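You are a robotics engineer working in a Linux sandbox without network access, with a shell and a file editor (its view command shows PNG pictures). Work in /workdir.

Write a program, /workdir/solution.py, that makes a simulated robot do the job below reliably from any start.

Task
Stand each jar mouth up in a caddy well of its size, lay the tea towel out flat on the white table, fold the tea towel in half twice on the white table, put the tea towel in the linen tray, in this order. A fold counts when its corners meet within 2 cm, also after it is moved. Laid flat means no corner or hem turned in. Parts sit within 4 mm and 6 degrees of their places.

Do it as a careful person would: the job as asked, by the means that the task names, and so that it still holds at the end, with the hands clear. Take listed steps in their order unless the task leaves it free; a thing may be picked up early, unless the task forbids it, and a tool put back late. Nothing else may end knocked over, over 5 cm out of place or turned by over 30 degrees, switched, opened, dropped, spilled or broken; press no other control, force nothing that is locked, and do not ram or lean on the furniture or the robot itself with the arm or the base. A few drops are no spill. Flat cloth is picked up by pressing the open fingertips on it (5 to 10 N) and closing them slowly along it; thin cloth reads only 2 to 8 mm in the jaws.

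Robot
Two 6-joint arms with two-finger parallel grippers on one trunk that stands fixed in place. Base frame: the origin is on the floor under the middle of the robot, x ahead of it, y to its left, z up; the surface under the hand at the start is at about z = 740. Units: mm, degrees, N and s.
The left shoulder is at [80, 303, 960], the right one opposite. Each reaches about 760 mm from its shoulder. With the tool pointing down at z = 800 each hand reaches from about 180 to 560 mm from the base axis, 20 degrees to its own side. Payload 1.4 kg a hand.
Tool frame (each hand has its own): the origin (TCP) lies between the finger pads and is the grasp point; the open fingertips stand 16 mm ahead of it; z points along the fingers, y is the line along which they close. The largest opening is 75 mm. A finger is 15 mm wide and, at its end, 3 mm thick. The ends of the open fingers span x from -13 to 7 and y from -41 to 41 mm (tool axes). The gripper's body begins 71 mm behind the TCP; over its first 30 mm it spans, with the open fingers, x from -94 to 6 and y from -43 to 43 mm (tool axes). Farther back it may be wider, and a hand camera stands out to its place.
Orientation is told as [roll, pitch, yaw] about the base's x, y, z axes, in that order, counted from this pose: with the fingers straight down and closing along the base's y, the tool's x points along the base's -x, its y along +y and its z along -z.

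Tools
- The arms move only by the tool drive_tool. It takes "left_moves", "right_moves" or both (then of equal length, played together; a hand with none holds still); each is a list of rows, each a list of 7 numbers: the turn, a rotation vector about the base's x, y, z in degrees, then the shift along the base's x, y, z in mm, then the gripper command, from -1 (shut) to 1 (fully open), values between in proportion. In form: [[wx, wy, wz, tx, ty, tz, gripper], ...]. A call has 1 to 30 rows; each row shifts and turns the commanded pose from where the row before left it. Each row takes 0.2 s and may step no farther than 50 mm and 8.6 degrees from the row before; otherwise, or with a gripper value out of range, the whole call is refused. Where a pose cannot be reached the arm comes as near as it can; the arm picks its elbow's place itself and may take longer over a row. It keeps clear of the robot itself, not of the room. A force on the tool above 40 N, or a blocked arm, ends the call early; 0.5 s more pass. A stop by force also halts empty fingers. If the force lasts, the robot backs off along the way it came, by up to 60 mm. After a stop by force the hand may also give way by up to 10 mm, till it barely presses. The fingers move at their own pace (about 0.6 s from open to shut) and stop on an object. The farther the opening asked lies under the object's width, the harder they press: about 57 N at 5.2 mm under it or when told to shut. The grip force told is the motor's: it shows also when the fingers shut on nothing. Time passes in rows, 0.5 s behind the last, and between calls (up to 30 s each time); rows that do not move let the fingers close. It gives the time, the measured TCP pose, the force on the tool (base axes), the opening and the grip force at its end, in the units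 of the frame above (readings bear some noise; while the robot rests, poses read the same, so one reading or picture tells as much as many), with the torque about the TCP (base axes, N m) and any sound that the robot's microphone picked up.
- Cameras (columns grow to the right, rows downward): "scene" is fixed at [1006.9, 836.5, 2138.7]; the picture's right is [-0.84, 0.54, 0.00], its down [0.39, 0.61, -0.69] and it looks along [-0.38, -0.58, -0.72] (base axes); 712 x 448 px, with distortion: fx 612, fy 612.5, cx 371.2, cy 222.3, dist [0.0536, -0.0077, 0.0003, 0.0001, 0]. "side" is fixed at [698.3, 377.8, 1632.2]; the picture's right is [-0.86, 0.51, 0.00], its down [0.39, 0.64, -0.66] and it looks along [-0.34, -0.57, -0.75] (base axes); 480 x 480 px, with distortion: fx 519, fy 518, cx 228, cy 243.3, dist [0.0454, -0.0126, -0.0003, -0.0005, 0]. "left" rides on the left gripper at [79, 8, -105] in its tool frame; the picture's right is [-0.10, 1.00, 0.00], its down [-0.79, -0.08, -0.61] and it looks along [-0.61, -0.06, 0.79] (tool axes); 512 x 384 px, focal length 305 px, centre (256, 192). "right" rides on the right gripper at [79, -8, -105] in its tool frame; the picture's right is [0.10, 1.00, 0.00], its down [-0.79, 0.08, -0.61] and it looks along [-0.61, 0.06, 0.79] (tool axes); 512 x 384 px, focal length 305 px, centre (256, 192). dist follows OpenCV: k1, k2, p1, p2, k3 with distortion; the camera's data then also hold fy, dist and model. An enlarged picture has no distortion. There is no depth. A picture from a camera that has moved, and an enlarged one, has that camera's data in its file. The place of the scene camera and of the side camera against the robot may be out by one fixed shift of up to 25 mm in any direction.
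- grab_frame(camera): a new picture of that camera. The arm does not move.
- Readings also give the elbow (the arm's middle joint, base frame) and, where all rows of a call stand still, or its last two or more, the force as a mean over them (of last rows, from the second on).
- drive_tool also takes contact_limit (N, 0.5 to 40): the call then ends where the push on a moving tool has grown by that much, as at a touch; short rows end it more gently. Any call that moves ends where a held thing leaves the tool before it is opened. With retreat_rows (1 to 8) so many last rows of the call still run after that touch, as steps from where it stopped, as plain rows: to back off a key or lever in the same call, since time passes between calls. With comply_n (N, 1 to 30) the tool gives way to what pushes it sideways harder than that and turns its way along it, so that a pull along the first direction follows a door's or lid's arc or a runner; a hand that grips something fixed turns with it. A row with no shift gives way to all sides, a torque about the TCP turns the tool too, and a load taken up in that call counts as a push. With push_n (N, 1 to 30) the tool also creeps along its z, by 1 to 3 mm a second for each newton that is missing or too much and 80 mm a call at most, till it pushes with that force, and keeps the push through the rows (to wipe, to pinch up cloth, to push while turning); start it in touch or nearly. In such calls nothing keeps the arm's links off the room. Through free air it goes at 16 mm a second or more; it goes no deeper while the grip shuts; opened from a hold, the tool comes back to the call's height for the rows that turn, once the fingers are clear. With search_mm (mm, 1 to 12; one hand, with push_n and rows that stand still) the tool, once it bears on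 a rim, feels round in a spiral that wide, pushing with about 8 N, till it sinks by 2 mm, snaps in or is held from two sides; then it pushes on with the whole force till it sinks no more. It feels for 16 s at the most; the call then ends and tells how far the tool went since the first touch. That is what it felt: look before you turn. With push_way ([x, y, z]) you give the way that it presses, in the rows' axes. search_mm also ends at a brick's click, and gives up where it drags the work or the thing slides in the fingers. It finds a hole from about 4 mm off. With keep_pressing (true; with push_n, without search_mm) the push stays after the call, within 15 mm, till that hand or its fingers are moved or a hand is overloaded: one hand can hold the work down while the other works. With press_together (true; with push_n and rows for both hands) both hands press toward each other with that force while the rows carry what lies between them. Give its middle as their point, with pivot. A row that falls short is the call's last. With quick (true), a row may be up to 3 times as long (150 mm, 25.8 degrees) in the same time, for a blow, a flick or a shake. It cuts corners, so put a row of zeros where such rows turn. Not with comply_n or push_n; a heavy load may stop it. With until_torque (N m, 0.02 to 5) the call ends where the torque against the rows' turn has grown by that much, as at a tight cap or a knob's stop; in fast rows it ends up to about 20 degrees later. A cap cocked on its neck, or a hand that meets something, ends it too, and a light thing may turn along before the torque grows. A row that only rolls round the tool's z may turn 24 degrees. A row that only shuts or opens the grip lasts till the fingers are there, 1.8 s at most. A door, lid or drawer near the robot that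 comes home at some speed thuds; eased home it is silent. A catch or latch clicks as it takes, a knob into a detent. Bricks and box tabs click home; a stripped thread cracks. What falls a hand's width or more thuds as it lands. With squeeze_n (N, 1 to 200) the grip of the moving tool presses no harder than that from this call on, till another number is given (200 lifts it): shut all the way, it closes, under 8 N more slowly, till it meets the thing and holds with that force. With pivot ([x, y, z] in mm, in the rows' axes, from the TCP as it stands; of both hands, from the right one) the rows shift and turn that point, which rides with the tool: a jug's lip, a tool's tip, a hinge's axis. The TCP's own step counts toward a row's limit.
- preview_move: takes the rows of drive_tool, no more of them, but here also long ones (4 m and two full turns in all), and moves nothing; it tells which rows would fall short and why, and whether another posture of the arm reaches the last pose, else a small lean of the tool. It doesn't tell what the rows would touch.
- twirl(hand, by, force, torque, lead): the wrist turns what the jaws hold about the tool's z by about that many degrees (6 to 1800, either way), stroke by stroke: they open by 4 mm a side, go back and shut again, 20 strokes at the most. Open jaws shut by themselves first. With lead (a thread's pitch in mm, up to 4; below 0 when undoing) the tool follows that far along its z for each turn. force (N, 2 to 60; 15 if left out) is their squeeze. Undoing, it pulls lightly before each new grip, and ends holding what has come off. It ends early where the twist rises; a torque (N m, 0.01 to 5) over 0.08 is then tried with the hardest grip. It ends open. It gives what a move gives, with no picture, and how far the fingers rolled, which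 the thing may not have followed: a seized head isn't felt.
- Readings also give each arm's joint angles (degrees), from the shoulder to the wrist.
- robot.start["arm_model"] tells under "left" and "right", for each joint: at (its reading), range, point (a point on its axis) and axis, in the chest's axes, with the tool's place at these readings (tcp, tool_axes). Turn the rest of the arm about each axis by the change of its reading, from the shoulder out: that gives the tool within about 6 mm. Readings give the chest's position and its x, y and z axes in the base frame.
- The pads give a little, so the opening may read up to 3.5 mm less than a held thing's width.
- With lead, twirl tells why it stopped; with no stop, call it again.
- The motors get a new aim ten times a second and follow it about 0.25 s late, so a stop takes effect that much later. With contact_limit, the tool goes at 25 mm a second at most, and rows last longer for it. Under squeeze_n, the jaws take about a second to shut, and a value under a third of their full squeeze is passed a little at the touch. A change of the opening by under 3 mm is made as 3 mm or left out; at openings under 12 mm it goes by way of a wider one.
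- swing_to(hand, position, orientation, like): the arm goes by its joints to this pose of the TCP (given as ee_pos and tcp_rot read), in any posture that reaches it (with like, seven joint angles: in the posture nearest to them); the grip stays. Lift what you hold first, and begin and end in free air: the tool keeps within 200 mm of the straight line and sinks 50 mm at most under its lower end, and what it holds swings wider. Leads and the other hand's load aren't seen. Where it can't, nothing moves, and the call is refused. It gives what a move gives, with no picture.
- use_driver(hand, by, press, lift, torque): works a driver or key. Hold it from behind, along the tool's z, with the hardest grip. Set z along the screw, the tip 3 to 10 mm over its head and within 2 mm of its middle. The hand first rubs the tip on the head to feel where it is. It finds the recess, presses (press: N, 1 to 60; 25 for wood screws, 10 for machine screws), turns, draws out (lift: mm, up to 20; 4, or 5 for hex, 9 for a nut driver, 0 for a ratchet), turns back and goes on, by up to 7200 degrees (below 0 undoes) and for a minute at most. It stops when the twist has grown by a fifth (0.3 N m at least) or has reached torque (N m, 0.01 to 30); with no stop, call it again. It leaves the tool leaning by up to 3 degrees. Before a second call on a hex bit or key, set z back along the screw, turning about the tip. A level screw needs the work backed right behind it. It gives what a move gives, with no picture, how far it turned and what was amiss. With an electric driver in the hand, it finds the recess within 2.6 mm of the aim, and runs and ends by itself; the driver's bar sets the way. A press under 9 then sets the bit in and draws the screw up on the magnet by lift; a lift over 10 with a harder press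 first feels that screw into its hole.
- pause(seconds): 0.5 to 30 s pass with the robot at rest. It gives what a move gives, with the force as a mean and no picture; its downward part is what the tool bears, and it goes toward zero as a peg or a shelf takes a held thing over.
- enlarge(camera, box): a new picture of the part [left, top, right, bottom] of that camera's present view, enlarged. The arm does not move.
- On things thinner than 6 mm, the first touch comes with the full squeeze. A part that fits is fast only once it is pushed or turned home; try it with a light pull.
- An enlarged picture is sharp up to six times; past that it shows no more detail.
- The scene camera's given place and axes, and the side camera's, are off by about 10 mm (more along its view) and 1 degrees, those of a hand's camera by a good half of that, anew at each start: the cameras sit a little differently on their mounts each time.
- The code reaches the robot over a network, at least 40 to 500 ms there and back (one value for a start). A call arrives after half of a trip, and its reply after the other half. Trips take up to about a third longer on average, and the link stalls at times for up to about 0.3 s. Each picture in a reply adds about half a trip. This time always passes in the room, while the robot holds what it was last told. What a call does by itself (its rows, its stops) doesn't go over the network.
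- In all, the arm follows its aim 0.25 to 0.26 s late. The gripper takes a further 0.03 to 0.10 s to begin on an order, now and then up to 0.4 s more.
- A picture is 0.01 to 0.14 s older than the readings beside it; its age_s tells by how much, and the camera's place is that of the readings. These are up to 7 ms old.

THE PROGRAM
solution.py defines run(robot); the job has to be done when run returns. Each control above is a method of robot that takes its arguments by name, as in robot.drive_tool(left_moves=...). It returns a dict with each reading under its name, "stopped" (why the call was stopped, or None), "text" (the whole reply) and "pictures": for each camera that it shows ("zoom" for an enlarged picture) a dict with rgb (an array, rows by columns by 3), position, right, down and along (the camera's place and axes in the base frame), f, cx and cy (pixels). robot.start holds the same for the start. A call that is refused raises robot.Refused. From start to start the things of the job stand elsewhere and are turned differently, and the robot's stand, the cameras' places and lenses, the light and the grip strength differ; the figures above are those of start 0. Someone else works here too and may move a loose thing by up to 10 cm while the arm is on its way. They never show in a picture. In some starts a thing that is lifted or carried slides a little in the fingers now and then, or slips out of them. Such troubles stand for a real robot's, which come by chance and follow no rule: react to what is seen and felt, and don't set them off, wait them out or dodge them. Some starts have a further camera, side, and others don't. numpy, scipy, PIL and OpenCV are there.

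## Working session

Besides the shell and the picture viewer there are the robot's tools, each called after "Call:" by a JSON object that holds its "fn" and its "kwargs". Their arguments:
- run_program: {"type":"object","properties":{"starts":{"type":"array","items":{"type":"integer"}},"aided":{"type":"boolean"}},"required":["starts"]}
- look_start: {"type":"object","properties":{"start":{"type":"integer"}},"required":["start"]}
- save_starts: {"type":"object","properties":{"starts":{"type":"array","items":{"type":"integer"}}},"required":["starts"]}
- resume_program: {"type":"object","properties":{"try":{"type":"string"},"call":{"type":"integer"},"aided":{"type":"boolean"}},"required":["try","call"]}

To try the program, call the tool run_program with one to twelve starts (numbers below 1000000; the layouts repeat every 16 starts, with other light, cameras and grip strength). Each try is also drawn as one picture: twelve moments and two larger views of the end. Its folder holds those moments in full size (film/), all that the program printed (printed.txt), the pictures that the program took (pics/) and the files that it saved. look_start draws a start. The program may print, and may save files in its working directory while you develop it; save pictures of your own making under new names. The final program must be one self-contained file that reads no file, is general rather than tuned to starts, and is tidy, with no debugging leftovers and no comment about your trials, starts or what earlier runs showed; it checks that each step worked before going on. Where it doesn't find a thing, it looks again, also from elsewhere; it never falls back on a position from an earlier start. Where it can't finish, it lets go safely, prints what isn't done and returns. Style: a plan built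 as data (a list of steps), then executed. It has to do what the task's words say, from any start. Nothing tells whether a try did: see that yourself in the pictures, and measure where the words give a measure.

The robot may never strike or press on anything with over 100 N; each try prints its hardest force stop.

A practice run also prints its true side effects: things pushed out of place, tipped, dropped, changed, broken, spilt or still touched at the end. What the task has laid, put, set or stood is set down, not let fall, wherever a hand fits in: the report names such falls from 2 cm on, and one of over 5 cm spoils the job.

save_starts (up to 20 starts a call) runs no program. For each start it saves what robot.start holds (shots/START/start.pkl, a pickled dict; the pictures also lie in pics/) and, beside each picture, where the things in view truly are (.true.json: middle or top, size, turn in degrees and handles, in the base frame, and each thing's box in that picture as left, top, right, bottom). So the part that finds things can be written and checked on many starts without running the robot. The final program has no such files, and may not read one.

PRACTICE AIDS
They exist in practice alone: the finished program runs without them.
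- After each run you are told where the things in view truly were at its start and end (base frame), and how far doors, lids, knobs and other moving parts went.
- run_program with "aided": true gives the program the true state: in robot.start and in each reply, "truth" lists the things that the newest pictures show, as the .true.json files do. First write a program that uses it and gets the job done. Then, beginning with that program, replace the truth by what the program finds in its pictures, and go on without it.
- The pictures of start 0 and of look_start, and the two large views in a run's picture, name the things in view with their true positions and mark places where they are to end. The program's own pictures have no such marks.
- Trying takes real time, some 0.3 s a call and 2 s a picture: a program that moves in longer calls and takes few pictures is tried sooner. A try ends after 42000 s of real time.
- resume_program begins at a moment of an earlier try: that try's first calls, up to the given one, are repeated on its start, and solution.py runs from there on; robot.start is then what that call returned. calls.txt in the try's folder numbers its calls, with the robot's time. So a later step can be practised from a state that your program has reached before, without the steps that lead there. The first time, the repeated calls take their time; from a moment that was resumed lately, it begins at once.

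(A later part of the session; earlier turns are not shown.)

```bash
cd /workdir; cat src/70_towel_see.py; cat dev/t91.py; python3 dev/t91.py 108 2>&1 | head -42
```

```text
# -------------------------------------------------------------------------------- seeing the towel

TOWEL_LENGTH, TOWEL_WIDTH, CLOTH_Z = 388.0, 310.0, TABLE_Z + 2
TOWEL_AREA = TOWEL_LENGTH * TOWEL_WIDTH
OUTLINE_STEP = 4.0
CHECK, STRIPE, LAYER = 39.3, 8.6, 2.0


def blue_cells(grid, view, shown, z=CLOTH_Z):
    """Those of the cells shown that are clearly bluer than the white table, with the stripes between them."""
    shade = np.log(grid.map(view, blur(view.rgb, 0.8), z) + 12)
    tint = shade[..., 2] - shade[..., 0]
    tint -= np.clip(np.percentile(np.append(tint[shown], 0), 25), -0.25, 0.08)
    level = np.clip(0.45 * np.median(np.append(tint[shown & (tint > 0.2)], 1)), 0.14, 0.22)
    blue = cv2.morphologyEx(np.uint8(shown & (tint > level)), cv2.MORPH_OPEN, disc(1))
    return cv2.morphologyEx(blue, cv2.MORPH_CLOSE, disc(7))


def shaded_cells(grid, eye, box, top):
    """The cells of the table that a box covers or hides from an eye."""
    corners = at_height(box.corners, top)
    shadow = eye + (corners - eye) * (eye[2] - TABLE_Z) / max(eye[2] - top, 20)
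    hull = cv2.convexHull(grid.to_cells(np.vstack([corners, shadow])).astype(np.int32))
    return cv2.fillConvexPoly(np.zeros(grid.points.shape[:2], np.uint8), hull, 1) > 0


def thread_directions(colours):
    """The direction of the towel's check in each cell, as a complex number of four times its angle."""
    down, right = np.gradient(blur(np.log(colours[..., 0] + 20), 1.0))
    slope = right + 1j * down
    return slope ** 4 / (abs(slope) ** 3 + 1e-9)


def cloth_and_bare(room, grid, view):
    """The cells in which a view shows the towel, and those in which it shows that the towel is not."""
    shown = grid.shown(view, CLOTH_Z) & ~shaded_cells(grid, view.position, room.caddy, SAFE_HEIGHT)
    blue = blue_cells(grid, view, shown & (room.table.outside(grid.points) < -5))
    return blue, cv2.erode(np.uint8(shown), disc(3)) & (1 - blue)


def cloth_points(room, view, middle):
    """Where a close view shows cloth round a point: what is blue, and what lies within the sharp edges near that."""
    grid, z = Grid(middle, 65, 0.5), middle[2]
    shown, colours = grid.shown(view, z) & (room.table.outside(grid.points) < -3), grid.map(view, np.float32(view.rgb), z)
    blue, shade = blue_cells(grid, view, shown, z), np.log(colours + 12)
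    if not blue.any():
        raise Trouble("a corner of the tea towel is not in sight")
    plain = (cv2.erode(np.uint8(shown), disc(8)) > 0) & (abs(room.tray.outside(grid.points)) > 9)
    sharpness = np.hypot(*np.gradient(blur(shade, 1) - blur(shade, 3), axis=(0, 1))).max(axis=-1)
    edges = plain & (sharpness > max(5 * np.percentile(sharpness[shown], 25), 0.004))
    edged = cv2.morphologyEx(edges & cv2.dilate(blue, disc(30)) | blue, cv2.MORPH_CLOSE, disc(10))
    lit = colours[..., 2] > 0.75 * np.median(colours[blue > 0, 2])
    cloth = cv2.morphologyEx(cv2.erode(edged, disc(3)) & lit | blue, cv2.MORPH_OPEN, disc(3))
    labels = cv2.connectedComponents(cv2.dilate(cloth, disc(2)))[1]
    return at_height(grid.points[(labels == np.bincount(labels[blue > 0]).argmax()) & (cloth > 0)], z)


def kept_apart(points, distance):
    """Those of some points that keep a distance from all that are taken before them."""
    taken = []
    for point in points:
        if all(norm(point - other) > distance for other in taken):
            taken.append(point)
    return taken


def side_lengths(corners):
    return norm(np.roll(corners, -1, axis=0) - corners)


def evenly_spaced(ring):
    ring = np.vstack([ring, ring[0]])
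    way = np.concatenate([[0], np.cumsum(norm(np.diff(ring, axis=0)))])
    return resample(ring, way, np.arange(0, way[-1] + 1e-6, OUTLINE_STEP))


def with_pale_border(outline, views):
    """The outline of the blue, widened as far as the stripes that cross it go on."""
    def smooth(values, length):
        return gaussian_filter1d(values, length / OUTLINE_STEP, axis=0, mode="wrap")

    outline, offsets = smooth(outline, 3), np.arange(-5.0, 14)
    normals = left_of(unit(np.roll(outline, 3, axis=0) - np.roll(outline, -3, axis=0)))
    points = at_height(outline[:, None] + offsets[:, None] * normals[:, None], CLOTH_Z)
    echo = np.zeros(points.shape[:2])
    for view in views:
        red = sample(np.where(view.unhidden(), np.log(view.rgb[..., 0] + np.float32(20)), np.nan), view.project(points))
        stripes = red - smooth(red, 10)
        echo += np.where(np.isfinite(stripes).all(axis=1, keepdims=True), stripes * stripes[:, :1], 0)
    echo = smooth(echo, 14)
    border = np.minimum.accumulate(echo > 0.3 * echo[:, :1], axis=1).sum(axis=1) + offsets[0] - 1
    return evenly_spaced(outline + median_filter(np.maximum(border, 0), 21, mode="wrap")[:, None] * normals)


@dataclass
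class Hem:
    """A straight stretch of the outline; `flaw` tells by how much it is unlike a whole side of the towel."""
    start: np.ndarray
    end: np.ndarray
    alignment: float
    flaw: float


@dataclass
class Patch:
    """The uppermost cloth within `half` of a spot, which counts from a corner along its two hems.

    The check ends in a pale stripe at those hems that face the way `pale`, and in blue at the others.
    """
    corner: np.ndarray
    hems: np.ndarray
    pale: np.ndarray
    spot: tuple = (26, 26)
    half: int = 48

    def own(self, points):
        return (points - self.corner) @ np.linalg.pinv(self.hems)

    def shifted(self, own):
        return replace(self, corner=self.corner + own @ self.hems)

    def check(self, own):
        """How blue the cloth is at places that count from the corner."""
        is_stripe = -own * np.sign(self.hems @ self.pale) % CHECK < STRIPE
        return blur(np.where(is_stripe, 0.3, 1).prod(axis=-1) * (own > 0).all(axis=-1), 1.2)

    def tint(self, view):
        """How blue a view shows the patch, and where it shows it."""
        pixels = view.project(self.corner + (square(np.arange(-self.half, self.half + 1)) + self.spot) @ self.hems)
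        shade = np.log(sample(blur(view.rgb, 0.6), pixels, 0) + 12)
        return shade[..., 2] - shade[..., 0], sample(view.unhidden(), pixels, 0) > 0.9

    def locate(self, view, reach=15):
        """How well a view shows the check near there (1 at best), and by how much it lies off."""
        check = self.check(square(np.arange(-self.half - reach, self.half + reach + 1)) + self.spot)
        tint, shown = self.tint(view)
        if (shown * check[reach:-reach, reach:-reach]).sum() < 500:
            return 0.0, np.zeros(3)
        match = np.nan_to_num(cv2.matchTemplate(check, tint, cv2.TM_CCOEFF_NORMED, mask=np.float32(shown)), posinf=0)
        return match.max(), (reach - np.array(np.unravel_index(match.argmax(), match.shape))[::-1]) @ self.hems

    def fitted(self, view, reach):
        """The patch turned, sheared and shifted onto the check that a view shows, and how well it then matches."""
        tint, shown = self.tint(view)
        down, right = np.gradient(blur(tint, 1.2))
        slopes = ((right + 1j * down) ** 2)[cv2.erode(np.uint8(shown), disc(4)) > 0]
        turns = np.array([np.angle(family[abs(np.angle(family)) < 55 * DEG].sum()) / 2 for family in (-slopes, slopes)])
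        hems = heading(turns + [0, np.pi / 2])[:, :2] @ self.hems
        turned = replace(self, corner=self.corner + self.spot @ (self.hems - hems), hems=hems)
        match, shift = turned.locate(view, reach)
        return replace(turned, corner=turned.corner + shift), match


@dataclass
class Ledge:
    """Cloth that sticks out by `width` from under the second hem of the top layer, at `place` along that hem."""
    top: Patch
    width: float
    place: float


class Corner:
    """A corner of the towel's outline, seen from close by."""

    def __init__(self, room, view, patch):
        self.view, self.points = view, cloth_points(room, view, patch.corner + 15 * patch.hems.sum(axis=0))
        own = patch.own(self.points)
        tips = own[(own @ heading(np.arange(25, 66, 10) * DEG)[:, :2].T).argmin(axis=0)]
        self.patch = replace(patch.shifted(tips.min(axis=0)), spot=(28, 28), half=26)
        self.notch = norm(self.patch.own(self.points)).min()

    def single_layer(self):
        """The corner of the cloth that lies here, and by how much the outline is unlike that of one lying flat."""
        fits = [replace(self.patch, pale=signs @ self.patch.hems).fitted(self.view, 8) for signs in square([-1, 1]).reshape(4, 2)]
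        flaws = []
        for patch, match in fits:
            own = patch.own(self.points)
            flaws.append(max(norm(own).min(), -2 - own[own.max(axis=1) < 45].min(initial=0), 50 * (0.75 - match)))
        return fits[np.argmin(flaws)][0], min(flaws)

    @cached_property
    def top_layer(self):
        """The corner of the uppermost layer, which is taken to lie less than a check inside that of the outline."""
        inner, _ = replace(self.patch.shifted(np.array([14, 14])), spot=(44, 44)).fitted(self.view, 20)
        start = inner.shifted(-CHECK * np.floor((self.patch.own(inner.corner) + 9) / CHECK))
        return replace(start, spot=self.patch.spot).fitted(self.view, 6)[0]

    def ledges(self):
        """The widest ledge near the corner beside each hem of the uppermost layer."""
        top, places = self.top_layer, np.arange(0, 52, 4)
        for patch in (top, replace(top, hems=top.hems[::-1])):
            inward, along = patch.own(self.points).T
            widths = minimum_filter1d([-inward[abs(along - place) < 2].min(initial=0) for place in places], 5)[3:-2]
            best = (widths - 0.15 * places[3:-2]).argmax()
            yield Ledge(patch, widths[best], places[3 + best])


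class Oblong:
    """The flat or folded towel, with its `ways`: that to the corner of its two pale hems and that to each crease.

    Its own x runs along its shorter sides, towards the last crease. The ways need only be roughly right.
    """

    def __init__(self, corners, ways):
        sides = np.roll(corners, -1, axis=0) - corners
        front = max((sides - np.roll(sides, 2, axis=0)) / 2, key=lambda side: unit(side) @ ways[-1] - norm(side) / 60)
        self.corners, self.middle, self.axes = corners, corners.mean(axis=0), turn_about(2, bearing(front))
        self.half = abs((corners - self.middle) @ self.axes).mean(axis=0)[:2]
        self.ways = ways @ turn_about(2, (len(ways) > 1) * (bearing(ways[-1]) - bearing(front)))
        self.pale, self.creases = self.ways[0], self.ways[1:]

    def moved(self, middle, axes):
        turn = self.axes @ axes.T
        return Oblong(middle + (self.corners - self.middle) @ turn, self.ways @ turn)

    def loose_corners(self, floor):
        """Patches at the corners at which no crease ends."""
        return [Patch(at_height(corner, floor + LAYER * 2 ** len(self.creases)),
                      (self.axes * np.sign((self.middle - corner) @ self.axes)).T[:2], self.pale)
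                for corner in self.corners if (self.creases @ (corner - self.middle) < 0).all()]


class Towel:
    """The towel's outline on the table, anticlockwise: where some view shows it and none shows bare table."""

    def __init__(self, room, views):
        self.room, self.views, self.grid = room, views, Grid(room.table.middle, 560, 2)
        grid = self.grid
        cloth, bare = np.max([cloth_and_bare(room, grid, view) for view in views], axis=0)
        blue = cv2.morphologyEx(cv2.morphologyEx(cloth & (1 - bare), cv2.MORPH_OPEN, disc(1)), cv2.MORPH_CLOSE, disc(7))
        contours, _ = cv2.findContours(blue, cv2.RETR_EXTERNAL, cv2.CHAIN_APPROX_NONE)
        contour = max(contours, key=cv2.contourArea, default=np.zeros((1, 1, 2), np.int32))[::-1, 0]
        self.share_seen = cv2.dilate(bare, disc(5))[contour[:, 1], contour[:, 0]].mean()
        self.outline = with_pale_border(evenly_spaced(at_height(grid.to_room(contour), TABLE_Z)), views)
        self.area = cv2.contourArea(np.float32(self.outline[:, :2]))
        self.mask = cv2.fillPoly(0 * blue, [np.rint(grid.to_cells(self.outline)).astype(np.int32)], 1)
        self.points = at_height(grid.points[self.mask > 0], TABLE_Z)
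        self.middle, self.footprint = self.points.mean(axis=0), grid.points[::7, ::7][self.mask[::7, ::7] > 0]

    def has_moved(self, view):
        """Whether a fixed camera shows bare table where it last showed cloth, or the other way round."""
        earlier = [old for old in self.views if old.camera is view.camera]
        if not earlier:
            return False
        (cloth, bare), (was_cloth, was_bare) = (cloth_and_bare(self.room, self.grid, each) for each in (view, earlier[-1]))
        changed = cloth & cv2.erode(was_bare, disc(3)) | bare & cv2.erode(was_cloth, disc(3))
        return (cv2.morphologyEx(changed, cv2.MORPH_OPEN, disc(1)) & cv2.dilate(self.mask, disc(40))).sum() > 300

    @property
    def sides(self):
        """The lengths of the sides, in two pairs of a short and a long one."""
        return np.sort(side_lengths(self.corners).reshape(2, 2))

    @property
    def raggedness(self):
        """How far the outline strays from the four-sided figure that fits it."""
        sides = np.linspace(self.corners, np.roll(self.corners, -1, axis=0), 80).reshape(-1, 1, 3)
        distances = norm(sides - self.outline)
        return max(distances.min(axis=0).max(), distances.min(axis=1).max())

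    def outward(self, point, reach):
        """The way out of the cloth that lies within reach of a point of the outline."""
        return unit(point - self.points[norm(self.points - point) < reach].mean(axis=0))

    def tips(self):
        """The points of the outline that stand out most, the farthest first."""
        return kept_apart(self.outline[np.argsort(-norm(self.outline - self.middle))], 110)

    def hems(self):
        """The straight stretches of the outline, with how well each runs along the check."""
        count, spans = len(self.outline), np.arange(int(1.4 * TOWEL_LENGTH / OUTLINE_STEP))
        ahead = self.outline[(np.arange(count)[:, None] + spans) % count] - self.outline[:, None]
        bulge = np.tril(abs(left_of(unit(ahead)) @ np.swapaxes(ahead, 1, 2))).max(axis=2)
        merit = (norm(ahead) - 3 * bulge) * (bulge < 3 + 0.04 * norm(ahead))
        threads, hems = self.grid.merge(self.views, CLOTH_Z, thread_directions)[self.mask > 0], []
        while merit.max() > 110:
            first, span = np.unravel_index(merit.argmax(), merit.shape)
            start, along, length = self.outline[first], unit(ahead[first, span]), norm(ahead[first, span])
            offset = (np.arange(count)[:, None] - first) % count
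            merit[(offset < span - 3) | (offset + spans > count + 3)] = 0
            x, y = (self.points - start) @ along, (self.points - start) @ left_of(along)
            band = threads[(x > 0) & (x < length) & (y > bulge[first, span] + 5) & (y < 70)]
            alignment = (band.sum() * np.exp(-4j * bearing(along))).real / (abs(band).sum() + 1e-9)
            overhang = np.ptp(np.append(x[y < 60], [0, length])) - length
            shortfall = min(abs(length + 8 - side) for side in (TOWEL_WIDTH, TOWEL_LENGTH))
            hems.append(Hem(start, start + length * along, alignment, overhang + shortfall))
        return hems

    @cached_property
    def corners(self):
        """The corners, anticlockwise, of the four-sided figure that fits the outline."""
        corners = at_height(cv2.boxPoints(cv2.minAreaRect(np.float32(self.outline[:, :2]))), TABLE_Z)
        for _ in range(3):
            normals = left_of(unit(np.roll(corners, -1, axis=0) - corners))
            nearest = abs(self.outline @ normals.T - (corners * normals).sum(axis=1)).argmin(axis=1)
            if np.bincount(nearest, minlength=4).min() < 5:
                break
            lines = np.array([cv2.fitLine(np.float32(self.outline[nearest == side, :2]), cv2.DIST_HUBER, 0, 0.01, 0.01)
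                              for side in range(4)])[..., 0]
            lines = np.cross(at_height(lines[:, 2:], 1.0), at_height(lines, 0.0))
            crossings = np.cross(np.roll(lines, 1, axis=0), lines)
            if abs(crossings[:, 2]).min() < 0.7:
                break
            corners = at_height(crossings / crossings[:, 2:], TABLE_Z)
        return corners


def see_towel(station, near=None):
    """Looks for the towel around some points, and all over the table if it is not wholly there."""
    room, views = station.room, []
    for attempt in range(4):
        points = table_points(room.table, 45)
        if near is not None:
            points = points[norm(points[:, None, :2] - near[:, :2]).min(axis=1) < 70]
        views += station.overlook(station.arms, points)
        if attempt == 1:
            station.park(showing=points)
        if attempt < 2:
            views += station.watch(surroundings(points, 40))
        towel = Towel(room, views)
        near = towel.footprint if towel.area > 0.1 * TOWEL_AREA else None
        if near is not None and towel.share_seen > 0.98 - 0.15 * attempt:
            room.towel = near
            return towel
    raise Trouble("the tea towel is not in sight")


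def close_views(station, point):
    """Enlarged views of a point, one by one: from the nearer hand, from the other one and from the fixed cameras."""
    for arm in sorted(station.arms, key=lambda arm: norm(point - arm.base)):
        station.park(station.rig.other(arm))
        yield from station.overlook([arm], surroundings(point, 45), enlarged=True)
    station.park(showing=point[None])
    yield from station.watch(surroundings(point, 75))


def see_corner(station, patch):
    for view in close_views(station, patch.corner + 25 * patch.hems.sum(axis=0)):
        if patch.tint(view)[1].mean() > 0.9:
            return Corner(station.room, view, patch)
    raise Trouble("a corner of the tea towel is not in sight")


@lru_cache(maxsize=1)
def single_corners(station, towel):
    """The four corners of the open towel, each with its flaw; those that are plainly turned in are not looked at."""
    found, corners = [], at_height(towel.corners, CLOTH_Z)
    for index in np.argsort(corners[:, 1]):
        hems = unit(corners[[index - 3, index - 1]] - corners[index])
        patch = Patch(corners[index], hems, hems.sum(axis=0))
        found.append((patch, 28.0))
        if norm(towel.outline - patch.corner).min() < 22:
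            with suppress(Trouble):
                found[-1] = see_corner(station, patch).single_layer()
    return found
# fold 2 in towel axes: corners (far bottom, far top, near bottom, near top) at each stage
import re,glob,sys,numpy as np
def corners(l):
    m=re.findall(r'\[\[-?\d+, -?\d+, -?\d+\](?:, \[-?\d+, -?\d+, -?\d+\]){3}\]',l)
    return np.array(eval(m[0]),float) if m else None
for run in sys.argv[1:]:
  for d in sorted(glob.glob(f'/workdir/runs/{run}_*')):
    last=None; on=False
    for l in open(d+'/out.txt'):
        c=corners(l)
        if 'HAUL Doubling' in l and last is not None:
            on=True; order=np.argsort(-last[:,0]); far=sorted(order[:2],key=lambda k:last[k,2]); near=[3-far[0],3-far[1]]
            if set(near)!=set(order[2:]): near=sorted(order[2:],key=lambda k:last[k,2])
            near=[k for k in ({0:3,1:2,2:1,3:0}[far[0]],{0:3,1:2,2:1,3:0}[far[1]])]
            a=last[far].mean(0)-last[near].mean(0); a[2]=0; a/=np.linalg.norm(a)
            P=np.array([[float(x) for x in re.findall(r'-?\d+',s)] for s in re.split(r' [lr] ',l.split('turn')[1])[1:]])
            i=np.array([-a[1],a[0],0]); i*=np.sign(i[:2]@(P[1,:2]-P[0,:2])); o=last.mean(0)*[1,1,0]; ids=list(far)+near; R=np.array([a,i,[0,0,1]])
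            print(d.split('/')[-1],l.split('] ',1)[1].strip()[5:90],'ids',[int(k) for k in ids]); show=lambda n,c:print('   %-6s'%n,' '.join('%4d %3d %2d |'%tuple(p) for p in ((c-o)@R.T)[ids].round())); show('start',last); n=0
        elif on and c is not None:
            name=l.split('] ',1)[1].split()[0]
            if name=='carry': continue
            if name=='done' and n:
                w=(P[:,2:].mean(0)-c[:,:2].mean(0)); line=P[1,2:]-P[0,2:]; line/=np.linalg.norm(line); f=np.array([-line[1],line[0]]); f*=np.sign(f@w); Q=np.array([[*-f,0],[*line,0],[0,0,1]])
                print('   final ',' '.join('%4d %3d %2d |'%tuple(p) for p in ((c-c.mean(0)*[1,1,0])@Q.T)[ids].round()),'(outward, inward)',re.search(r'\]\] (\[[\d, ]+\])',l)[1]); on=False
            else: show(name,c); n+=name=='done'
        if 'haul TROUBLE' in l and on: print('   ',l.strip()[:90]); on=False
        if c is not None and ' done ' in l: last=c
108_start100 Doubling HOOK c21.2 gap43 turn-3 r [ 485 -109]>[584 -76] l [463  12]>[566  69] ids [1, 0, 2, 3]
   start   150  -1  1 |  163   1  6 | -162   5  1 | -151  -5  2 |
   pinch   150  -2  1 |  162   0  6 | -158  36  7 | -143  35  9 |
   clamp   145   0  1 |  158   3  9 | -154  21 53 | -139  23 50 |
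   done    145   0  1 |  158   3  9 | -156 -24  1 | -143 -30  7 |
   pinch   148  11  1 |  155  22  9 | -156 -17  1 | -144 -21  6 |
   final   -11   0  3 |   -8  -3  1 |   23  -4  1 |   -4   8 14 | (outward, inward) [5, 33, 17, 35, 31, 15]
108_start102 Doubling HOOK c18.9 gap48 turn2 l [523   8]>[570  80] r [ 505 -106]>[552 -66] ids [2, 3, 1, 0]
   start   156   1  1 |  149  -1 15 | -154   6  1 | -151  -6  3 |
   pinch   157   1  1 |  150  -1 15 | -149  33  8 | -146  32 17 |
   clamp   152  -2  1 |  141  -4 17 | -148  28 47 | -142  30 54 |
   done    152  -2  1 |  140  -4 17 | -153   4  1 | -152   2 13 |
   pinch   155  11  1 |  140  15 16 | -153   3  1 | -152   4  9 |
   final    -7  -9  2 |  -24 -11  1 |   17   9  2 |   13  11  7 | (outward, inward) [7, 17, 44, 30, 29, 46]
108_start103 Doubling HOOK c19.3 gap49 turn1 l [499  53]>[569  80] r [481 -64]>[551 -62] ids [2, 3, 1, 0]
   start   157  -7 12 |  149   7 13 | -148  -2  1 | -157   2  3 |
   pinch   130 -22 14 |  120  -7 13 | -157  15  9 | -155  17 10 |
   clamp   117 -24 15 |  107  -9 14 | -151  18 44 | -148  20 45 |
   done    117 -24 15 |  108  -9 14 | -139   0  1 | -155  -1  1 |
   pinch   121 -14 17 |  112   0 14 | -148  -3  1 | -170   4  1 |
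   final   -32  -1  1 |  -38  -2  1 |   24   1  5 |   46   2  7 | (outward, inward) [22, 6, 85, 57, 79, 63]
108_start104 Doubling HOOK c19.3 gap40 turn4 r [507 -17]>[564 -80] l [500  94]>[546  50] ids [1, 0, 2, 3]
   start   151   9 11 |  149  -9 12 | -149   5  2 | -151  -5  5 |
   pinch   152  10 11 |  150  -9 12 | -135  30  5 | -123  30 26 |
   clamp   148   7 11 |  147 -11 13 | -140  28 44 | -119  32 55 |
   done    147   7 11 |  145 -12 13 | -151   0  1 | -138   1  5 |
   pinch   142  25 11 |  144   5 13 | -150   8  1 | -138  11  6 |
   final     0   0  1 |  -10 -18  1 |    9   4  1 |    1  13 14 | (outward, inward) [19, 17, 35, 11, 29, 19]
108_start104 Doubling HOOK c19.3 gap51 turn-0 l [538  -4]>[558  75] r [ 525 -106]>[540 -65] ids [3, 2, 0, 1]
   start   153   3  9 |  157  -3 12 | -158   3  3 | -152  -3  1 |
   pinch   152   0  8 |  154  -6 12 | -147  24 13 | -142  23  9 |
   clamp   144  -4  7 |  147  -9 10 | -146  24 61 | -141  20 55 |
   done    144  -4  7 |  147  -9 10 | -154 -12 11 | -149 -11  9 |
   pinch   145  10  9 |  146  17  7 | -156 -13  9 | -150 -13  5 |
   final    -7   3  2 |   -8   6  1 |   21  -4  7 |   -6  -4  2 | (outward, inward) [27, 3, 30, 10, 31, 7]
108_start105 Doubling HOOK c20.1 gap50 turn1 r [483 -67]>[555 -72] l [470  50]>[537  63] ids [1, 0, 2, 3]
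   start   148  -5  3 |  154   5  7 | -157   2  4 | -146  -2  7 |
   pinch   145  -9  2 |  150   0  4 | -157  32  5 | -145  33 43 |
   clamp   133 -11  2 |  140   0  7 | -153  21 44 | -141  23 82 |
   done    133 -11  2 |  140   0  7 | -160   1  1 | -138 -16 18 |
   pinch   137  15  2 |  140  22  6 | -160  -3  1 | -141  -4  6 |
   final   -15  -4  1 |  -18  -6  1 |   22   2  1 |   11   8  3 | (outward, inward) [4, 13, 33, 37, 41, 29]
```

```bash
cd /workdir; cat dev/pick.py; cat dev/x_full.py 2>/dev/null || cat src/x_full.py; cat build.py; sed -n 243,268p src/74_towel_steps.py
```

```text
# pick.py COLS RUN start:tag,tag ...
import sys,os,cv2,numpy as np
cols=int(sys.argv[1]); run=sys.argv[2]; ims=[]; H=min(449,1560//cols)
for a in sys.argv[3:]:
    s,tags=a.split(':')
    for t in tags.split(','):
        im=cv2.imread(f'/workdir/runs/{run}_start{s}/t{t}.png'); cv2.putText(im,f's{s}',(60,16),0,.6,(0,0,200),2); ims.append(cv2.resize(im,(H,H),interpolation=cv2.INTER_AREA))
ims+=[0*ims[0]]*(-len(ims)%cols); cv2.imwrite('/workdir/view/a.png',np.vstack([np.hstack(ims[i:i+cols]) for i in range(0,len(ims),cols)]))
TIME_CAP=6000; PATIENCE,TIME_LIMIT=2600.,2500.
class Enough(Exception): pass
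def instrument(robot,st):
    if robot.truth: trace_jars(robot,st)
    watch_work(st,'folds')
    old=TowelWork.haul
    def haul(self,choices):
        if time.time()-SPY.t0>TIME_CAP: raise Enough()
        return old(self,choices)
    TowelWork.haul=haul
    trace('better_places',lambda r,*a:[(round(c),m[:2].round(),round(bearing(ax[:,0])/DEG)) for c,m,ax in r] or ...)
    trace('has_moved',lambda r,*a:r or ...,Towel)
    trace('align',lambda r,w,*a:round(w.offset),TowelWork)
    trace('will_do',lambda r,w,f,e:(r,f[:9],round(e),round(w.leeway)),TowelWork)
    trace('clamp',lambda r,h,*n:state(st),Haul)
    trace('refitted',lambda r,h,p,l:round(r.track[TOP+1,2]-p.track[TOP+1,2]),Spreading)
def experiment(robot):
    plain=make_plan
    def traced_plan(st):
        instrument(robot,st); plan=plain(st)
        for k,step in enumerate(plan):
            def action(f=step.action,step=step,k=k):
                say('STEP',step.aim)
                try: f()
                except Trouble as e: say('STEP FAILED',e); raise
                except Enough: raise
                except Exception: print(traceback.format_exc()); raise
                say('STEP DONE',step.aim,*(state(st) if k>1 else ())); save(st,'step%d'%k)
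            step.action=action
        return plan
    globals()['make_plan']=traced_plan
    try: real_run(robot)
    except Enough: say('ENOUGH')
import glob,sys
s=''.join(open(f).read() for f in sorted(glob.glob('/workdir/src/*.py'))).rstrip()+'\n'
open('/workdir/dev/sol.py','w').write(s)
if len(sys.argv)>1:
    s+='\n\n'+''.join(open('/workdir/dev/'+f+'.py').read() for f in ('harness','jr','kit3','kit6'))+open('/workdir/dev/'+sys.argv[1]).read()
open('/workdir/solution.py','w').write(s)
compile(s,'solution.py','exec'); print(len(s.split('\n')),'lines')
    for drag, penalty in ((CREASE_PINCH.drag, 0), (70, 8)):
        for option in lays(station, grips, [near] * 2, along, size, replace(CREASE_PINCH, drag=drag), size[0] - 48, order[0]):
            pinch = replace(option.pulls[order[1]], mark=replace(mark, spot=(4 * CHECK, 140)))
            hook = replace(hook_pull(option.pulls[order[0]], pinch), mark=mark, flips=(np.pi * (near @ left_of(inward) < 0),))
            hooking = hooking or Hooking(station, *hooking_pulls(hook, pinch.arm))
            if hooking.cost > 1e3:
                return []
            options.append(Option(option.cost + penalty, [hook, pinch, hooking], Doubling))
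    return options


def nudges(station, ledge, layers):
    """Ways to draw the uppermost of some layers out over a ledge."""
    top, pin, opening = ledge.top, min(ledge.width - 5, 26), min(NUDGE.parting + 1.3 * ledge.width, NUDGE.opening)
    spot = top.corner + [opening / 2 + 1.5 - pin, ledge.place] @ top.hems - layers * LAYER / 2 * UP
    pull = partial(Pull, kind=replace(NUDGE, opening=opening, cant=layers * LAYER / 2 / opening), track=np.array([spot] * 2), sweep=10 * UP,
                   outward=np.full(2, bearing(-top.hems[0])), mark=replace(top, spot=(45, 45), half=42))
    return [Option(reach_cost(station.room, arm, spot), [pull(arm)], Nudge) for arm in station.arms]


def towings(station, oblong):
    """Ways to tow the folded towel over a long side of the tray and into it, by the middle of its second crease."""
    tray, front = station.room.tray, oblong.creases[-1]
    edge = at_height(oblong.middle + oblong.half[0] * front, station.room.floor(oblong.middle))
    way = tray.axes[:, 1] * np.sign(tray.axes[:, 1] @ (tray.middle - oblong.middle + 100 * front))
    start, end = edge - SCOOP.depth * front, at_height(tray.middle, TRAY_FLOOR) + (oblong.half[0] - 22) * way
```

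```bash
cd /workdir; grep -n -E "HAUL|TOWEL|done|flaw|single" runs/108_start98/out.txt | cut -c1-260 | sed -n 1,60p
```

```text
34:[168 291s r336 c19] HAUL Spreading CORNER c4.7 gap51 turn37 r [ 501 -108]>[ 667 -164] l [593  11]>[667 183]
40:[190 357s r648 c21] done [[365, -12, 1], [644, -177, 46], [707, 82, 1], [559, 109, 1]] [327, 150, 229, 270, 354, 302]  
43:[196 365s r664 c29] HAUL Spreading CORNER c8.3 gap71 turn-58 l [403 -18]>[255 182] r [ 612 -149]>[ 255 -165]
49:[216 427s r839 c31] done [[234, 180, 12], [238, -109, 12], [531, -118, 4], [543, 168, 1]] [289, 287, 310, 292, 421, 412]  
52:[222 434s r860 c41] HAUL Spreading CORNER c4.3 gap111 turn2 r [ 521 -125]>[ 667 -164] l [529 132]>[667 183]
58:[243 498s r1048 c43] done [[376, 193, 7], [381, -106, 12], [688, -112, 3], [692, 182, 1]] [299, 294, 316, 306, 436, 424]  
61:[249 508s r1067 c53] HAUL Spreading CORNER c7.2 gap111 turn0 l [389 156]>[255 182] r [ 387 -107]>[ 255 -165]
67:[271 571s r1233 c55] done [[230, 180, 12], [242, -128, 5], [542, -112, 3], [542, 185, 1]] [308, 297, 312, 300, 427, 433]  
70:[277 581s r1252 c65] HAUL Spreading CORNER c2.0 gap107 turn10 r [ 531 -117]>[ 636 -118] l [529 146]>[576 224]
76:[296 644s r1443 c67] done [[283, 171, 9], [348, -133, 6], [649, -55, 2], [589, 233, 1]] [311, 294, 312, 311, 430, 438]  
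79:[302 653s r1461 c77] HAUL Spreading CORNER c8.0 gap119 turn-10 l [307 137]>[255 182] r [ 354 -123]>[ 255 -165]
88:[326 722s r1656 c79] done [[222, 179, 8], [234, -125, 5], [546, -110, 2], [533, 191, 1]] [304, 301, 311, 312, 434, 435]  
91:[332 731s r1674 c89] HAUL Spreading CORNER c2.0 gap114 turn8 r [ 531 -117]>[ 636 -118] l [523 152]>[576 224]
97:[352 791s r1825 c91] done [[289, 179, 5], [344, -124, 7], [650, -85, 3], [602, 218, 1]] [308, 307, 316, 309, 448, 429]  
100:[358 800s r1844 c101] HAUL Spreading CORNER c8.0 gap116 turn-9 l [313 145]>[255 182] r [ 356 -113]>[ 255 -165]
106:[377 859s r1980 c103] done [[232, 186, 17], [238, -137, 9], [548, -97, 3], [539, 198, 1]] [323, 295, 307, 313, 425, 450]  
109:[383 866s r1996 c112] HAUL Spreading CORNER c4.3 gap100 turn-2 r [ 539 -101]>[ 667 -164] l [529 160]>[667 183]
115:[406 930s r2181 c114] done [[382, 195, 9], [376, -119, 5], [688, -117, 3], [695, 176, 1]] [313, 293, 314, 312, 436, 435]  
118:[412 940s r2198 c124] HAUL Spreading CORNER c7.2 gap101 turn1 l [399 156]>[255 182] r [392 -97]>[ 255 -165]
124:[433 1008s r2377 c126] done [[232, 189, 18], [235, -132, 8], [542, -85, 3], [540, 196, 3]] [321, 281, 308, 311, 414, 448]  
127:[439 1016s r2394 c135] HAUL Spreading CORNER c4.3 gap108 turn-2 r [537 -95]>[ 667 -164] l [529 158]>[667 183]
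133:[460 1080s r2567 c137] done [[380, 198, 11], [377, -107, 5], [690, -114, 4], [693, 183, 1]] [305, 297, 314, 312, 439, 429]  
136:[466 1090s r2587 c148] HAUL Spreading CORNER c7.2 gap100 turn0 l [389 158]>[255 182] r [387 -95]>[ 255 -165]
145:[489 1161s r2768 c150] done [[236, 172, 16], [235, -132, 5], [548, -128, 3], [529, 156, 1]] [304, 284, 294, 313, 433, 412]  
148:[495 1170s r2786 c159] HAUL Spreading CORNER c4.3 gap110 turn-0 r [ 535 -133]>[ 667 -164] l [535 138]>[667 183]
154:[516 1235s r2956 c161] done [[378, 194, 9], [381, -106, 5], [696, -120, 3], [691, 178, 1]] [300, 298, 314, 315, 446, 421]  
157:[522 1244s r2973 c171] HAUL Spreading CORNER c7.2 gap108 turn-1 l [391 154]>[255 182] r [ 397 -105]>[ 255 -165]
163:[542 1308s r3147 c173] done [[239, 182, 21], [236, -120, 7], [545, -117, 3], [546, 180, 1]] [302, 297, 308, 309, 428, 432]  
166:[548 1314s r3162 c182] HAUL Spreading CORNER c4.3 gap118 turn0 r [ 533 -123]>[ 667 -164] l [535 140]>[667 183]
172:[569 1378s r3342 c183] done [[376, 197, 10], [377, -109, 15], [688, -122, 3], [688, 178, 1]] [306, 300, 313, 311, 446, 424]  
175:[575 1387s r3360 c194] HAUL Spreading CORNER c7.2 gap111 turn-1 l [387 156]>[255 182] r [ 391 -107]>[ 255 -165]
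181:[595 1449s r3518 c196] done [[235, 171, 10], [233, -127, 11], [545, -132, 3], [548, 170, 1]] [298, 302, 313, 312, 434, 433]  
184:[601 1456s r3535 c206] HAUL Spreading CORNER c4.3 gap122 turn1 r [ 531 -133]>[ 667 -164] l [535 134]>[667 183]
190:[622 1519s r3713 c208] done [[385, 202, 8], [379, -97, 5], [689, -124, 2], [696, 175, 1]] [299, 299, 313, 311, 445, 418]  
193:[628 1527s r3728 c218] HAUL Spreading CORNER c7.2 gap110 turn1 l [401 166]>[255 182] r [395 -95]>[ 255 -165]
199:[647 1588s r3858 c220] done [[230, 172, 13], [230, -129, 4], [538, -153, 3], [541, 173, 1]] [301, 326, 311, 309, 448, 434]  
202:[653 1595s r3874 c229] HAUL Spreading CORNER c2.0 gap130 turn10 r [ 527 -147]>[ 636 -118] l [529 136]>[576 224]
208:[671 1653s r4043 c231] done [[284, 172, 9], [347, -144, 9], [656, -95, 5], [593, 220, 1]] [322, 321, 313, 313, 458, 440]  
211:[677 1662s r4062 c242] HAUL Spreading CORNER c4.8 gap135 turn-21 l [307 138]>[326 203] r [ 363 -139]>[ 266 -139]
217:[697 1727s r4207 c244] done [[305, 219, 7], [241, -106, 8], [546, -168, 3], [608, 156, 1]] [331, 330, 310, 311, 456, 451]  
220:[703 1736s r4226 c254] HAUL Spreading CORNER c2.3 gap129 turn1 r [ 535 -153]>[ 576 -206] l [591 124]>[637 136]
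226:[722 1800s r4379 c256] done [[355, 198, 4], [302, -116, 3], [602, -195, 6], [660, 126, 1]] [318, 326, 314, 311, 464, 432]  
229:[728 1808s r4396 c266] HAUL Spreading CORNER c7.9 gap119 turn11 l [364 154]>[255 182] r [ 316 -105]>[ 255 -165]
235:[749 1872s r4584 c268] done [[229, 170, 10], [242, -152, 7], [552, -151, 5], [541, 178, 1]] [322, 329, 312, 310, 455, 445]  
238:[755 1881s r4605 c279] HAUL Spreading CORNER c2.0 gap129 turn8 r [ 539 -141]>[ 636 -118] l [531 140]>[576 224]
244:[774 1945s r4788 c281] done [[287, 177, 10], [349, -134, 4], [658, -93, 6], [595, 218, 1]] [317, 317, 311, 312, 459, 430]  
247:[780 1954s r4810 c294] HAUL Spreading CORNER c4.7 gap119 turn-20 l [313 143]>[326 203] r [ 360 -121]>[ 266 -139]
253:[799 2019s r4970 c296] done [[301, 217, 6], [254, -102, 7], [560, -159, 3], [607, 166, 1]] [323, 328, 310, 311, 457, 443]  
256:[805 2028s r4990 c307] HAUL Spreading CORNER c2.2 gap127 turn-1 r [ 548 -146]>[ 576 -206] l [590 132]>[637 136]
262:[823 2092s r5161 c309] done [[352, 199, 4], [295, -128, 7], [601, -190, 5], [658, 127, 1]] [332, 322, 315, 312, 462, 444]  
265:[829 2100s r5184 c321] HAUL Spreading CORNER c4.7 gap140 turn1 l [362 155]>[326 203] r [ 308 -119]>[ 266 -139]
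271:[847 2159s r5319 c323] done [[311, 213, 11], [260, -108, 6], [568, -165, 4], [618, 161, 1]] [325, 330, 312, 313, 457, 448]  
274:[856 2174s r5334 c325] single_layer f2.2 at [ 562. -194.] top [-2.  1.] true c2[30, -2]
275:[858 2177s r5337 c325] single_layer f1.9 at [ 251. -134.] top [-1.  2.] true c1[5, 27]
276:[861 2186s r5344 c325] single_layer f4.6 at [620. 161.] top [2. 2.] true c3[2, 0]
277:[863 2189s r5346 c325] single_layer f2.4 at [310. 211.] top [ 2. -3.] true c0[-1, 0]
278:[863 2189s r5358 c335] HAUL Spreading CORNER c2.3 gap136 turn-1 r [ 552 -158]>[ 576 -206] l [599 126]>[637 136]
286:[884 2254s r5539 c338] done [[353, 198, 9], [299, -129, 5], [609, -183, 6], [658, 134, 1]] [331, 321, 312, 315, 459, 445]  
289:[893 2273s r5555 c339] single_layer f4.0 at [ 607. -207.] top [-3.  5.] true c2[23, 3]
290:[896 2278s r5558 c340] single_layer f1.7 at [ 288. -152.] top [ 3. -2.] true c1[6, 25]
```

```bash
cd /workdir; ls runs/108_start98/t*.png | xargs -n1 basename | tr '\n' ' '; echo; for s in 106 108 101 100 99 103; do echo $s; ls runs/108_start$s/t*.png | xargs -n1 basename | tr -d 't.png' | tr '\n' ' '; echo; done; cat dev/t102.py
```

```text
t1000.png t168.png t196.png t222.png t249.png t277.png t302.png t332.png t358.png t383.png t412.png t439.png t466.png t495.png t522.png t548.png t575.png t601.png t628.png t653.png t677.png t703.png t728.png t755.png t780.png t805.png t829.png t853.png t890.png t926.png t963.png 
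106
197 227 251 278 303 328 354 377 401 424 449 472 497 520 545 569 595 629 660 692 727 760 792 832 863 896 929 960 993 
108
163 188 217 247 271 298 323 350 374 400 424 449 475 504 531 560 585 612 637 664 688 715 740 767 792 819 844 870 907 
101
172 198 224 273 288 315 343 370 396 459 473 488 522 549 583 608 633 658 692 714 736 758 780 802 816 832 855 877 892 916 939 953 983 
100
163 187 213 237 288 326 351 374 398 420 489 515 533 561 578 595 621 670 696 720 744 768 794 819 844 871 896 921 
99
168 195 218 252 279 303 331 379 421 454 500 531 566 602 622 703 734 767 795 823 850 876 901 930 957 982 
103
172 197 221 248 281 307 331 357 380 406 434 454 524 543 564 583 608 628 661 714 761 812 861 910 945 983 
import sys,pickle,time; sys.path.insert(0,'/workdir/dev'); import sol; from sol import *
for p in ['80/t687','82/t880','83/t243','83/t467','85/t292','85/t450','87/t320']:
    try: st,known=pickle.load(open('/workdir/runs/094_start'+p+'.pk','rb'))
    except FileNotFoundError: print(p,'none'); continue
    t=time.time(); ob=Oblong(st.lite.corners,np.array([[1.,1,0]])); o=sorted(halvings(st,ob)); h=best_haul(st,o)
    print(p,'middle',ob.middle[:2].round(),'facing',round(bearing(ob.axes[:,0])/DEG),[round(x.cost,1) for x in o[:8]],h and show_haul(h),round(time.time()-t))
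    if h:
        for a in h.arms: print('     ',a.name,'z axis at pinch, top, release',[a.forward(h.paths[a][k])[1][:,2].round(2).tolist() for k in (6,30,-13)],'y',a.forward(h.paths[a][6])[1][:,1].round(2))
```

```bash
cd /workdir; python3 dev/pick.py 4 108 98:222,249,277,302 106:251,303,354,401 108:217,271,323,374
```

```text
(no output)
```

View /workdir/view/a.png

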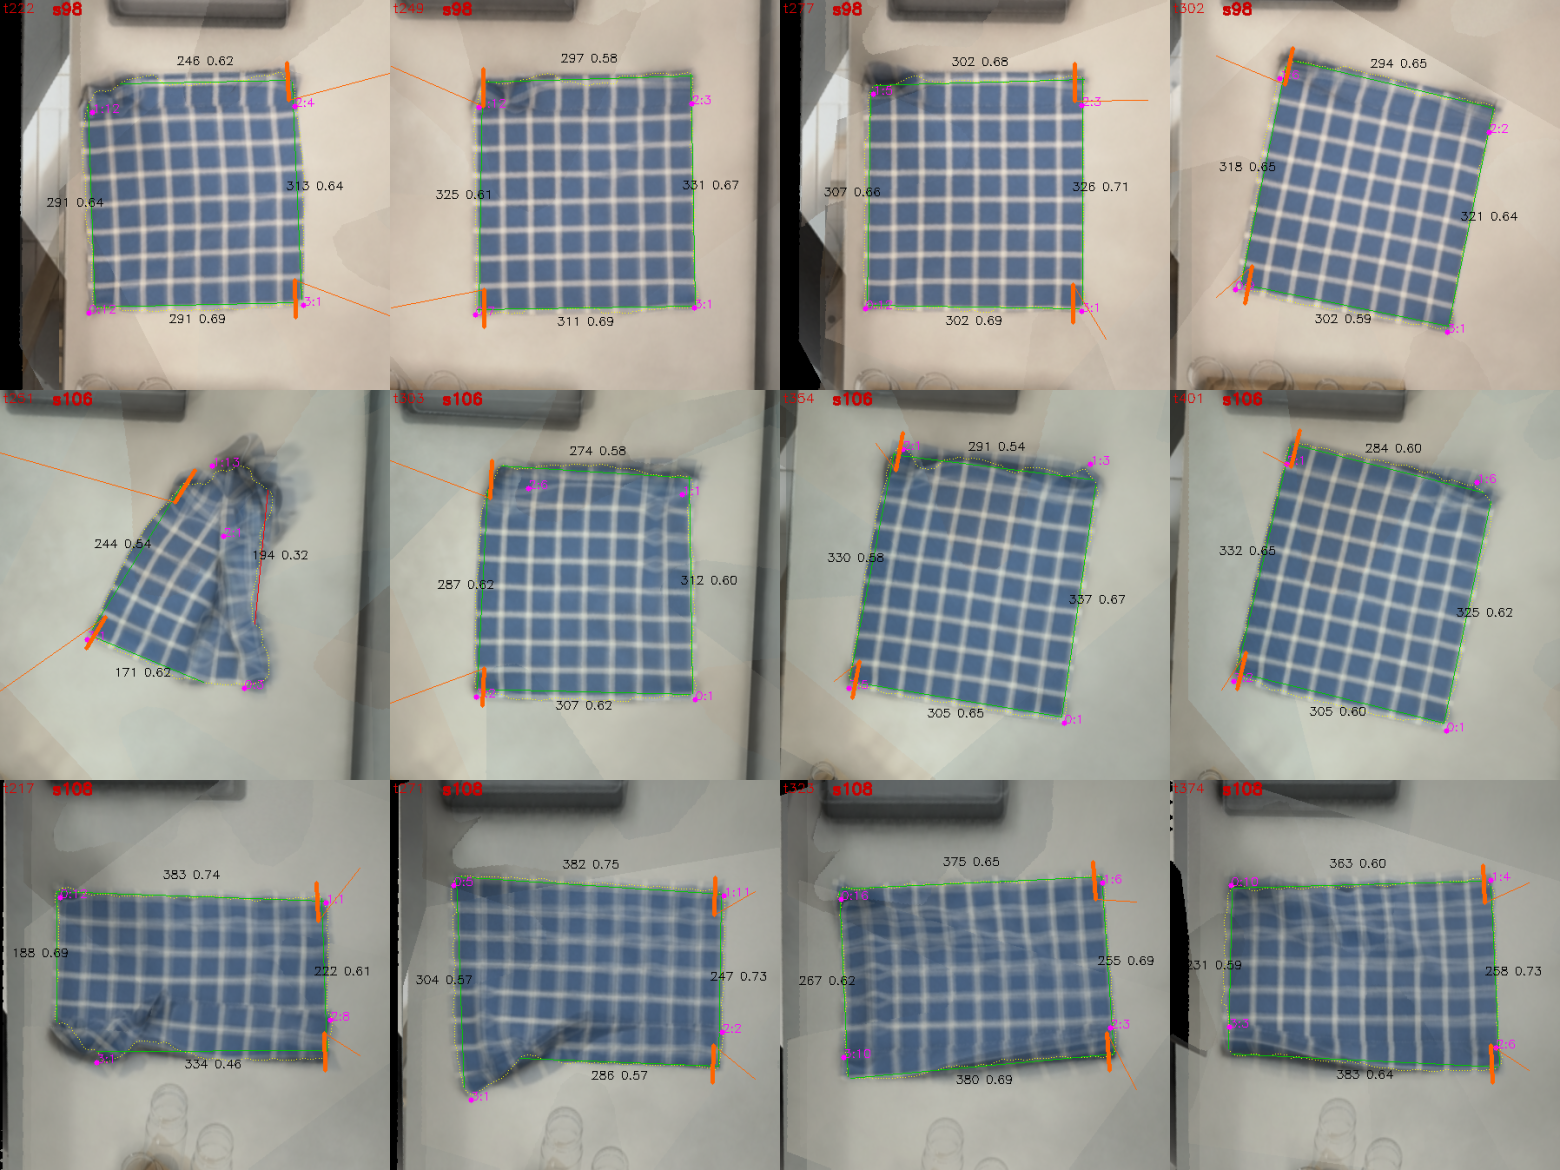

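```bash
cd /workdir; python3 dev/pick.py 4 108 101:224,273,315,473 100:670,720,768,844 103:608,661,761,861; grep -E "HAUL|TROUBLE|pinch|gather" runs/108_start101/out.txt | cut -c1-200 | sed -n 1,40p
```

```text
[172 326s r364 c22] HAUL Spreading TOP_LAYER c4.4 gap80 turn33 l [524 -95]>[278 143] r [ 398 -287]>[ 278 -289]
[183 363s r438 c23] pinch ([[4, -5, 18], [-1, 3, 11]], [('l', 2.4, 56), ('r', 2.6, 55)], [[470, -177, 1], [382, -313, 1], [401, -221, 48], [524, -128, 1]], [161, 162, 74, 104, 94, 233])
[198 396s r588 c30] HAUL Spreading CORNER c5.3 gap51 turn-39 r [459 -88]>[ 654 -189] l [330  74]>[654 158]
[209 432s r681 c31] pinch ([[-17, 17, 9], [15, -26, 13]], [('r', 2.8, 11), ('l', 2.0, 21)], [[426, -18, 1], [240, -284, 1], [469, -84, 7], [285, 126, 1]], [325, 279, 202, 304, 79, 413])
[224 468s r817 c42] HAUL Spreading CORNER c25.4 gap77 turn-2 l [391 170]>[280 141] r [ 399 -121]>[ 280 -206]
[263 552s r1057 c43] pinch TROUBLE the fingers do not catch the towel
[263 552s r1057 c43] haul TROUBLE the fingers do not catch the towel
[273 571s r1097 c52] HAUL Spreading CORNER c6.7 gap88 turn-2 r [ 673 -117]>[ 654 -189] l [668  58]>[654 158]
[278 597s r1113 c53] haul TROUBLE the tea towel has been moved
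[288 616s r1138 c62] HAUL Spreading CORNER c7.8 gap83 turn-3 l [382 128]>[262 160] r [ 392 -107]>[ 262 -187]
[301 661s r1228 c63] pinch ([[8, -5, 16], [2, 23, 12]], [('l', 3.2, 20), ('r', 2.6, 36)], [[359, 154, 13], [405, -111, 22], [678, -161, 1], [580, 162, 1]], [268, 337, 221, 278, 448, 325])
[315 695s r1338 c72] HAUL Spreading CORNER c5.3 gap86 turn1 r [ 534 -163]>[ 654 -189] l [537  14]>[654 158]
[328 739s r1424 c74] pinch ([[-1, 25, 12], [0, -19, 10]], [('r', 2.6, 12), ('l', 2.5, 22)], [[241, 156, 4], [253, -182, 14], [541, -165, 11], [463, -46, 2]], [338, 142, 300, 289, 438, 251])
[343 775s r1539 c83] HAUL Spreading CORNER c10.4 gap103 turn4 l [418 140]>[262 160] r [ 400 -107]>[ 262 -187]
[354 814s r1624 c84] pinch ([[17, -19, 17], [3, 25, 13]], [('l', 3.0, 43), ('r', 2.8, 13)], [[377, 158, 9], [408, -106, 10], [687, -141, 1], [574, 33, 2]], [266, 207, 234, 281, 431, 217])
[370 853s r1761 c93] HAUL Spreading CORNER c5.3 gap52 turn-11 r [ 528 -109]>[ 654 -189] l [491  90]>[654 158]
[381 895s r1829 c94] pinch ([[-7, 27, 11], [-3, -21, 8]], [('r', 2.5, 22), ('l', 2.8, 12)], [[175, 128, -12], [256, -176, 10], [537, -105, 10], [457, 31, 2]], [315, 159, 298, 290, 431, 289])
[396 930s r1939 c105] HAUL Spreading CORNER c32.0 gap52 turn-6 l [382 174]>[277  81] r [ 413 -106]>[ 277 -266]
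[409 974s r2017 c106] send TROUBLE something slipped from the fingers
[424 1003s r2142 c106] send TROUBLE something slipped from the fingers
[434 1024s r2242 c106] send TROUBLE something slipped from the fingers
[439 1036s r2294 c106] send TROUBLE something slipped from the fingers
[441 1040s r2308 c106] pinch TROUBLE the fingers do not catch the towel
[441 1040s r2308 c106] haul TROUBLE the fingers do not catch the towel
[459 1077s r2370 c118] HAUL Spreading CORNER c7.9 gap59 turn-10 r [658 -66]>[ 654 -189] l [623 130]>[654 158]
[463 1100s r2387 c119] haul TROUBLE the tea towel has been moved
[473 1118s r2412 c128] HAUL Spreading CORNER c8.4 gap60 turn-12 r [661 -65]>[ 654 -189] l [620 132]>[654 158]
[478 1145s r2430 c129] haul TROUBLE the tea towel has been moved
[488 1164s r2455 c139] HAUL Spreading CORNER c8.2 gap59 turn-11 r [658 -62]>[ 654 -189] l [621 134]>[654 158]
[499 1209s r2533 c140] pinch ([[0, 19, 6], [6, -21, 13]], [('r', 2.8, 10), ('l', 2.9, 8)], [[305, 165, 5], [398, -121, 12], [675, -65, 4], [595, 83, 2]], [301, 169, 301, 282, 436, 284])
[522 1266s r2661 c153] HAUL Spreading CORNER c31.7 gap56 turn-4 l [379 172]>[277  81] r [ 397 -111]>[ 277 -266]
[532 1307s r2744 c155] pinch ([[6, -3, 10], [-4, 25, 8]], [('l', 1.9, 9), ('r', 2.8, 20)], [[376, 160, 41], [390, -112, 9], [670, -146, 1], [619, 51, 2]], [274, 204, 269, 282, 426, 282])
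[549 1348s r2866 c164] HAUL Spreading CORNER c5.4 gap56 turn-3 r [ 539 -223]>[ 654 -189] l [530 -37]>[654 158]
[560 1388s r2932 c164] pinch ([[-3, 14, 7], [10, -19, 4]], [('r', 2.3, 15), ('l', 1.9, 20)], [[217, 29, 8], [257, -252, 10], [545, -234, 5], [484, -81, 2]], [284, 164, 289, 288, 420, 284])
[583 1442s r3061 c176] HAUL Spreading CORNER c10.4 gap122 turn-2 l [378 145]>[262 160] r [ 389 -119]>[ 262 -187]
[593 1480s r3154 c177] pinch ([[19, -22, 16], [5, 28, 10]], [('l', 2.9, 56), ('r', 3.1, 9)], [[357, 146, 25], [386, -117, 14], [681, -146, 1], [602, 40, 2]], [264, 202, 267, 297, 436, 267])
[608 1514s r3291 c187] HAUL Spreading CORNER c5.3 gap73 turn-5 r [ 534 -135]>[ 654 -189] l [516  81]>[654 158]
[619 1554s r3341 c188] pinch ([[1, 22, 10], [0, -19, 8]], [('r', 1.6, 57), ('l', 2.0, 18)], [[195, 110, 6], [256, -172, 7], [545, -140, 22], [474, 15, 2]], [288, 171, 295, 291, 430, 287])
[633 1590s r3428 c198] HAUL Spreading CORNER c9.0 gap91 turn-2 l [378 138]>[262 160] r [ 384 -105]>[ 262 -187]
[644 1630s r3508 c199] pinch ([[4, -22, 13], [9, 17, 10]], [('l', 3.4, 20), ('r', 3.0, 23)], [[356, 145, 25], [383, -116, 29], [674, -153, 9], [606, 41, 2]], [262, 206, 271, 295, 436, 274])
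```

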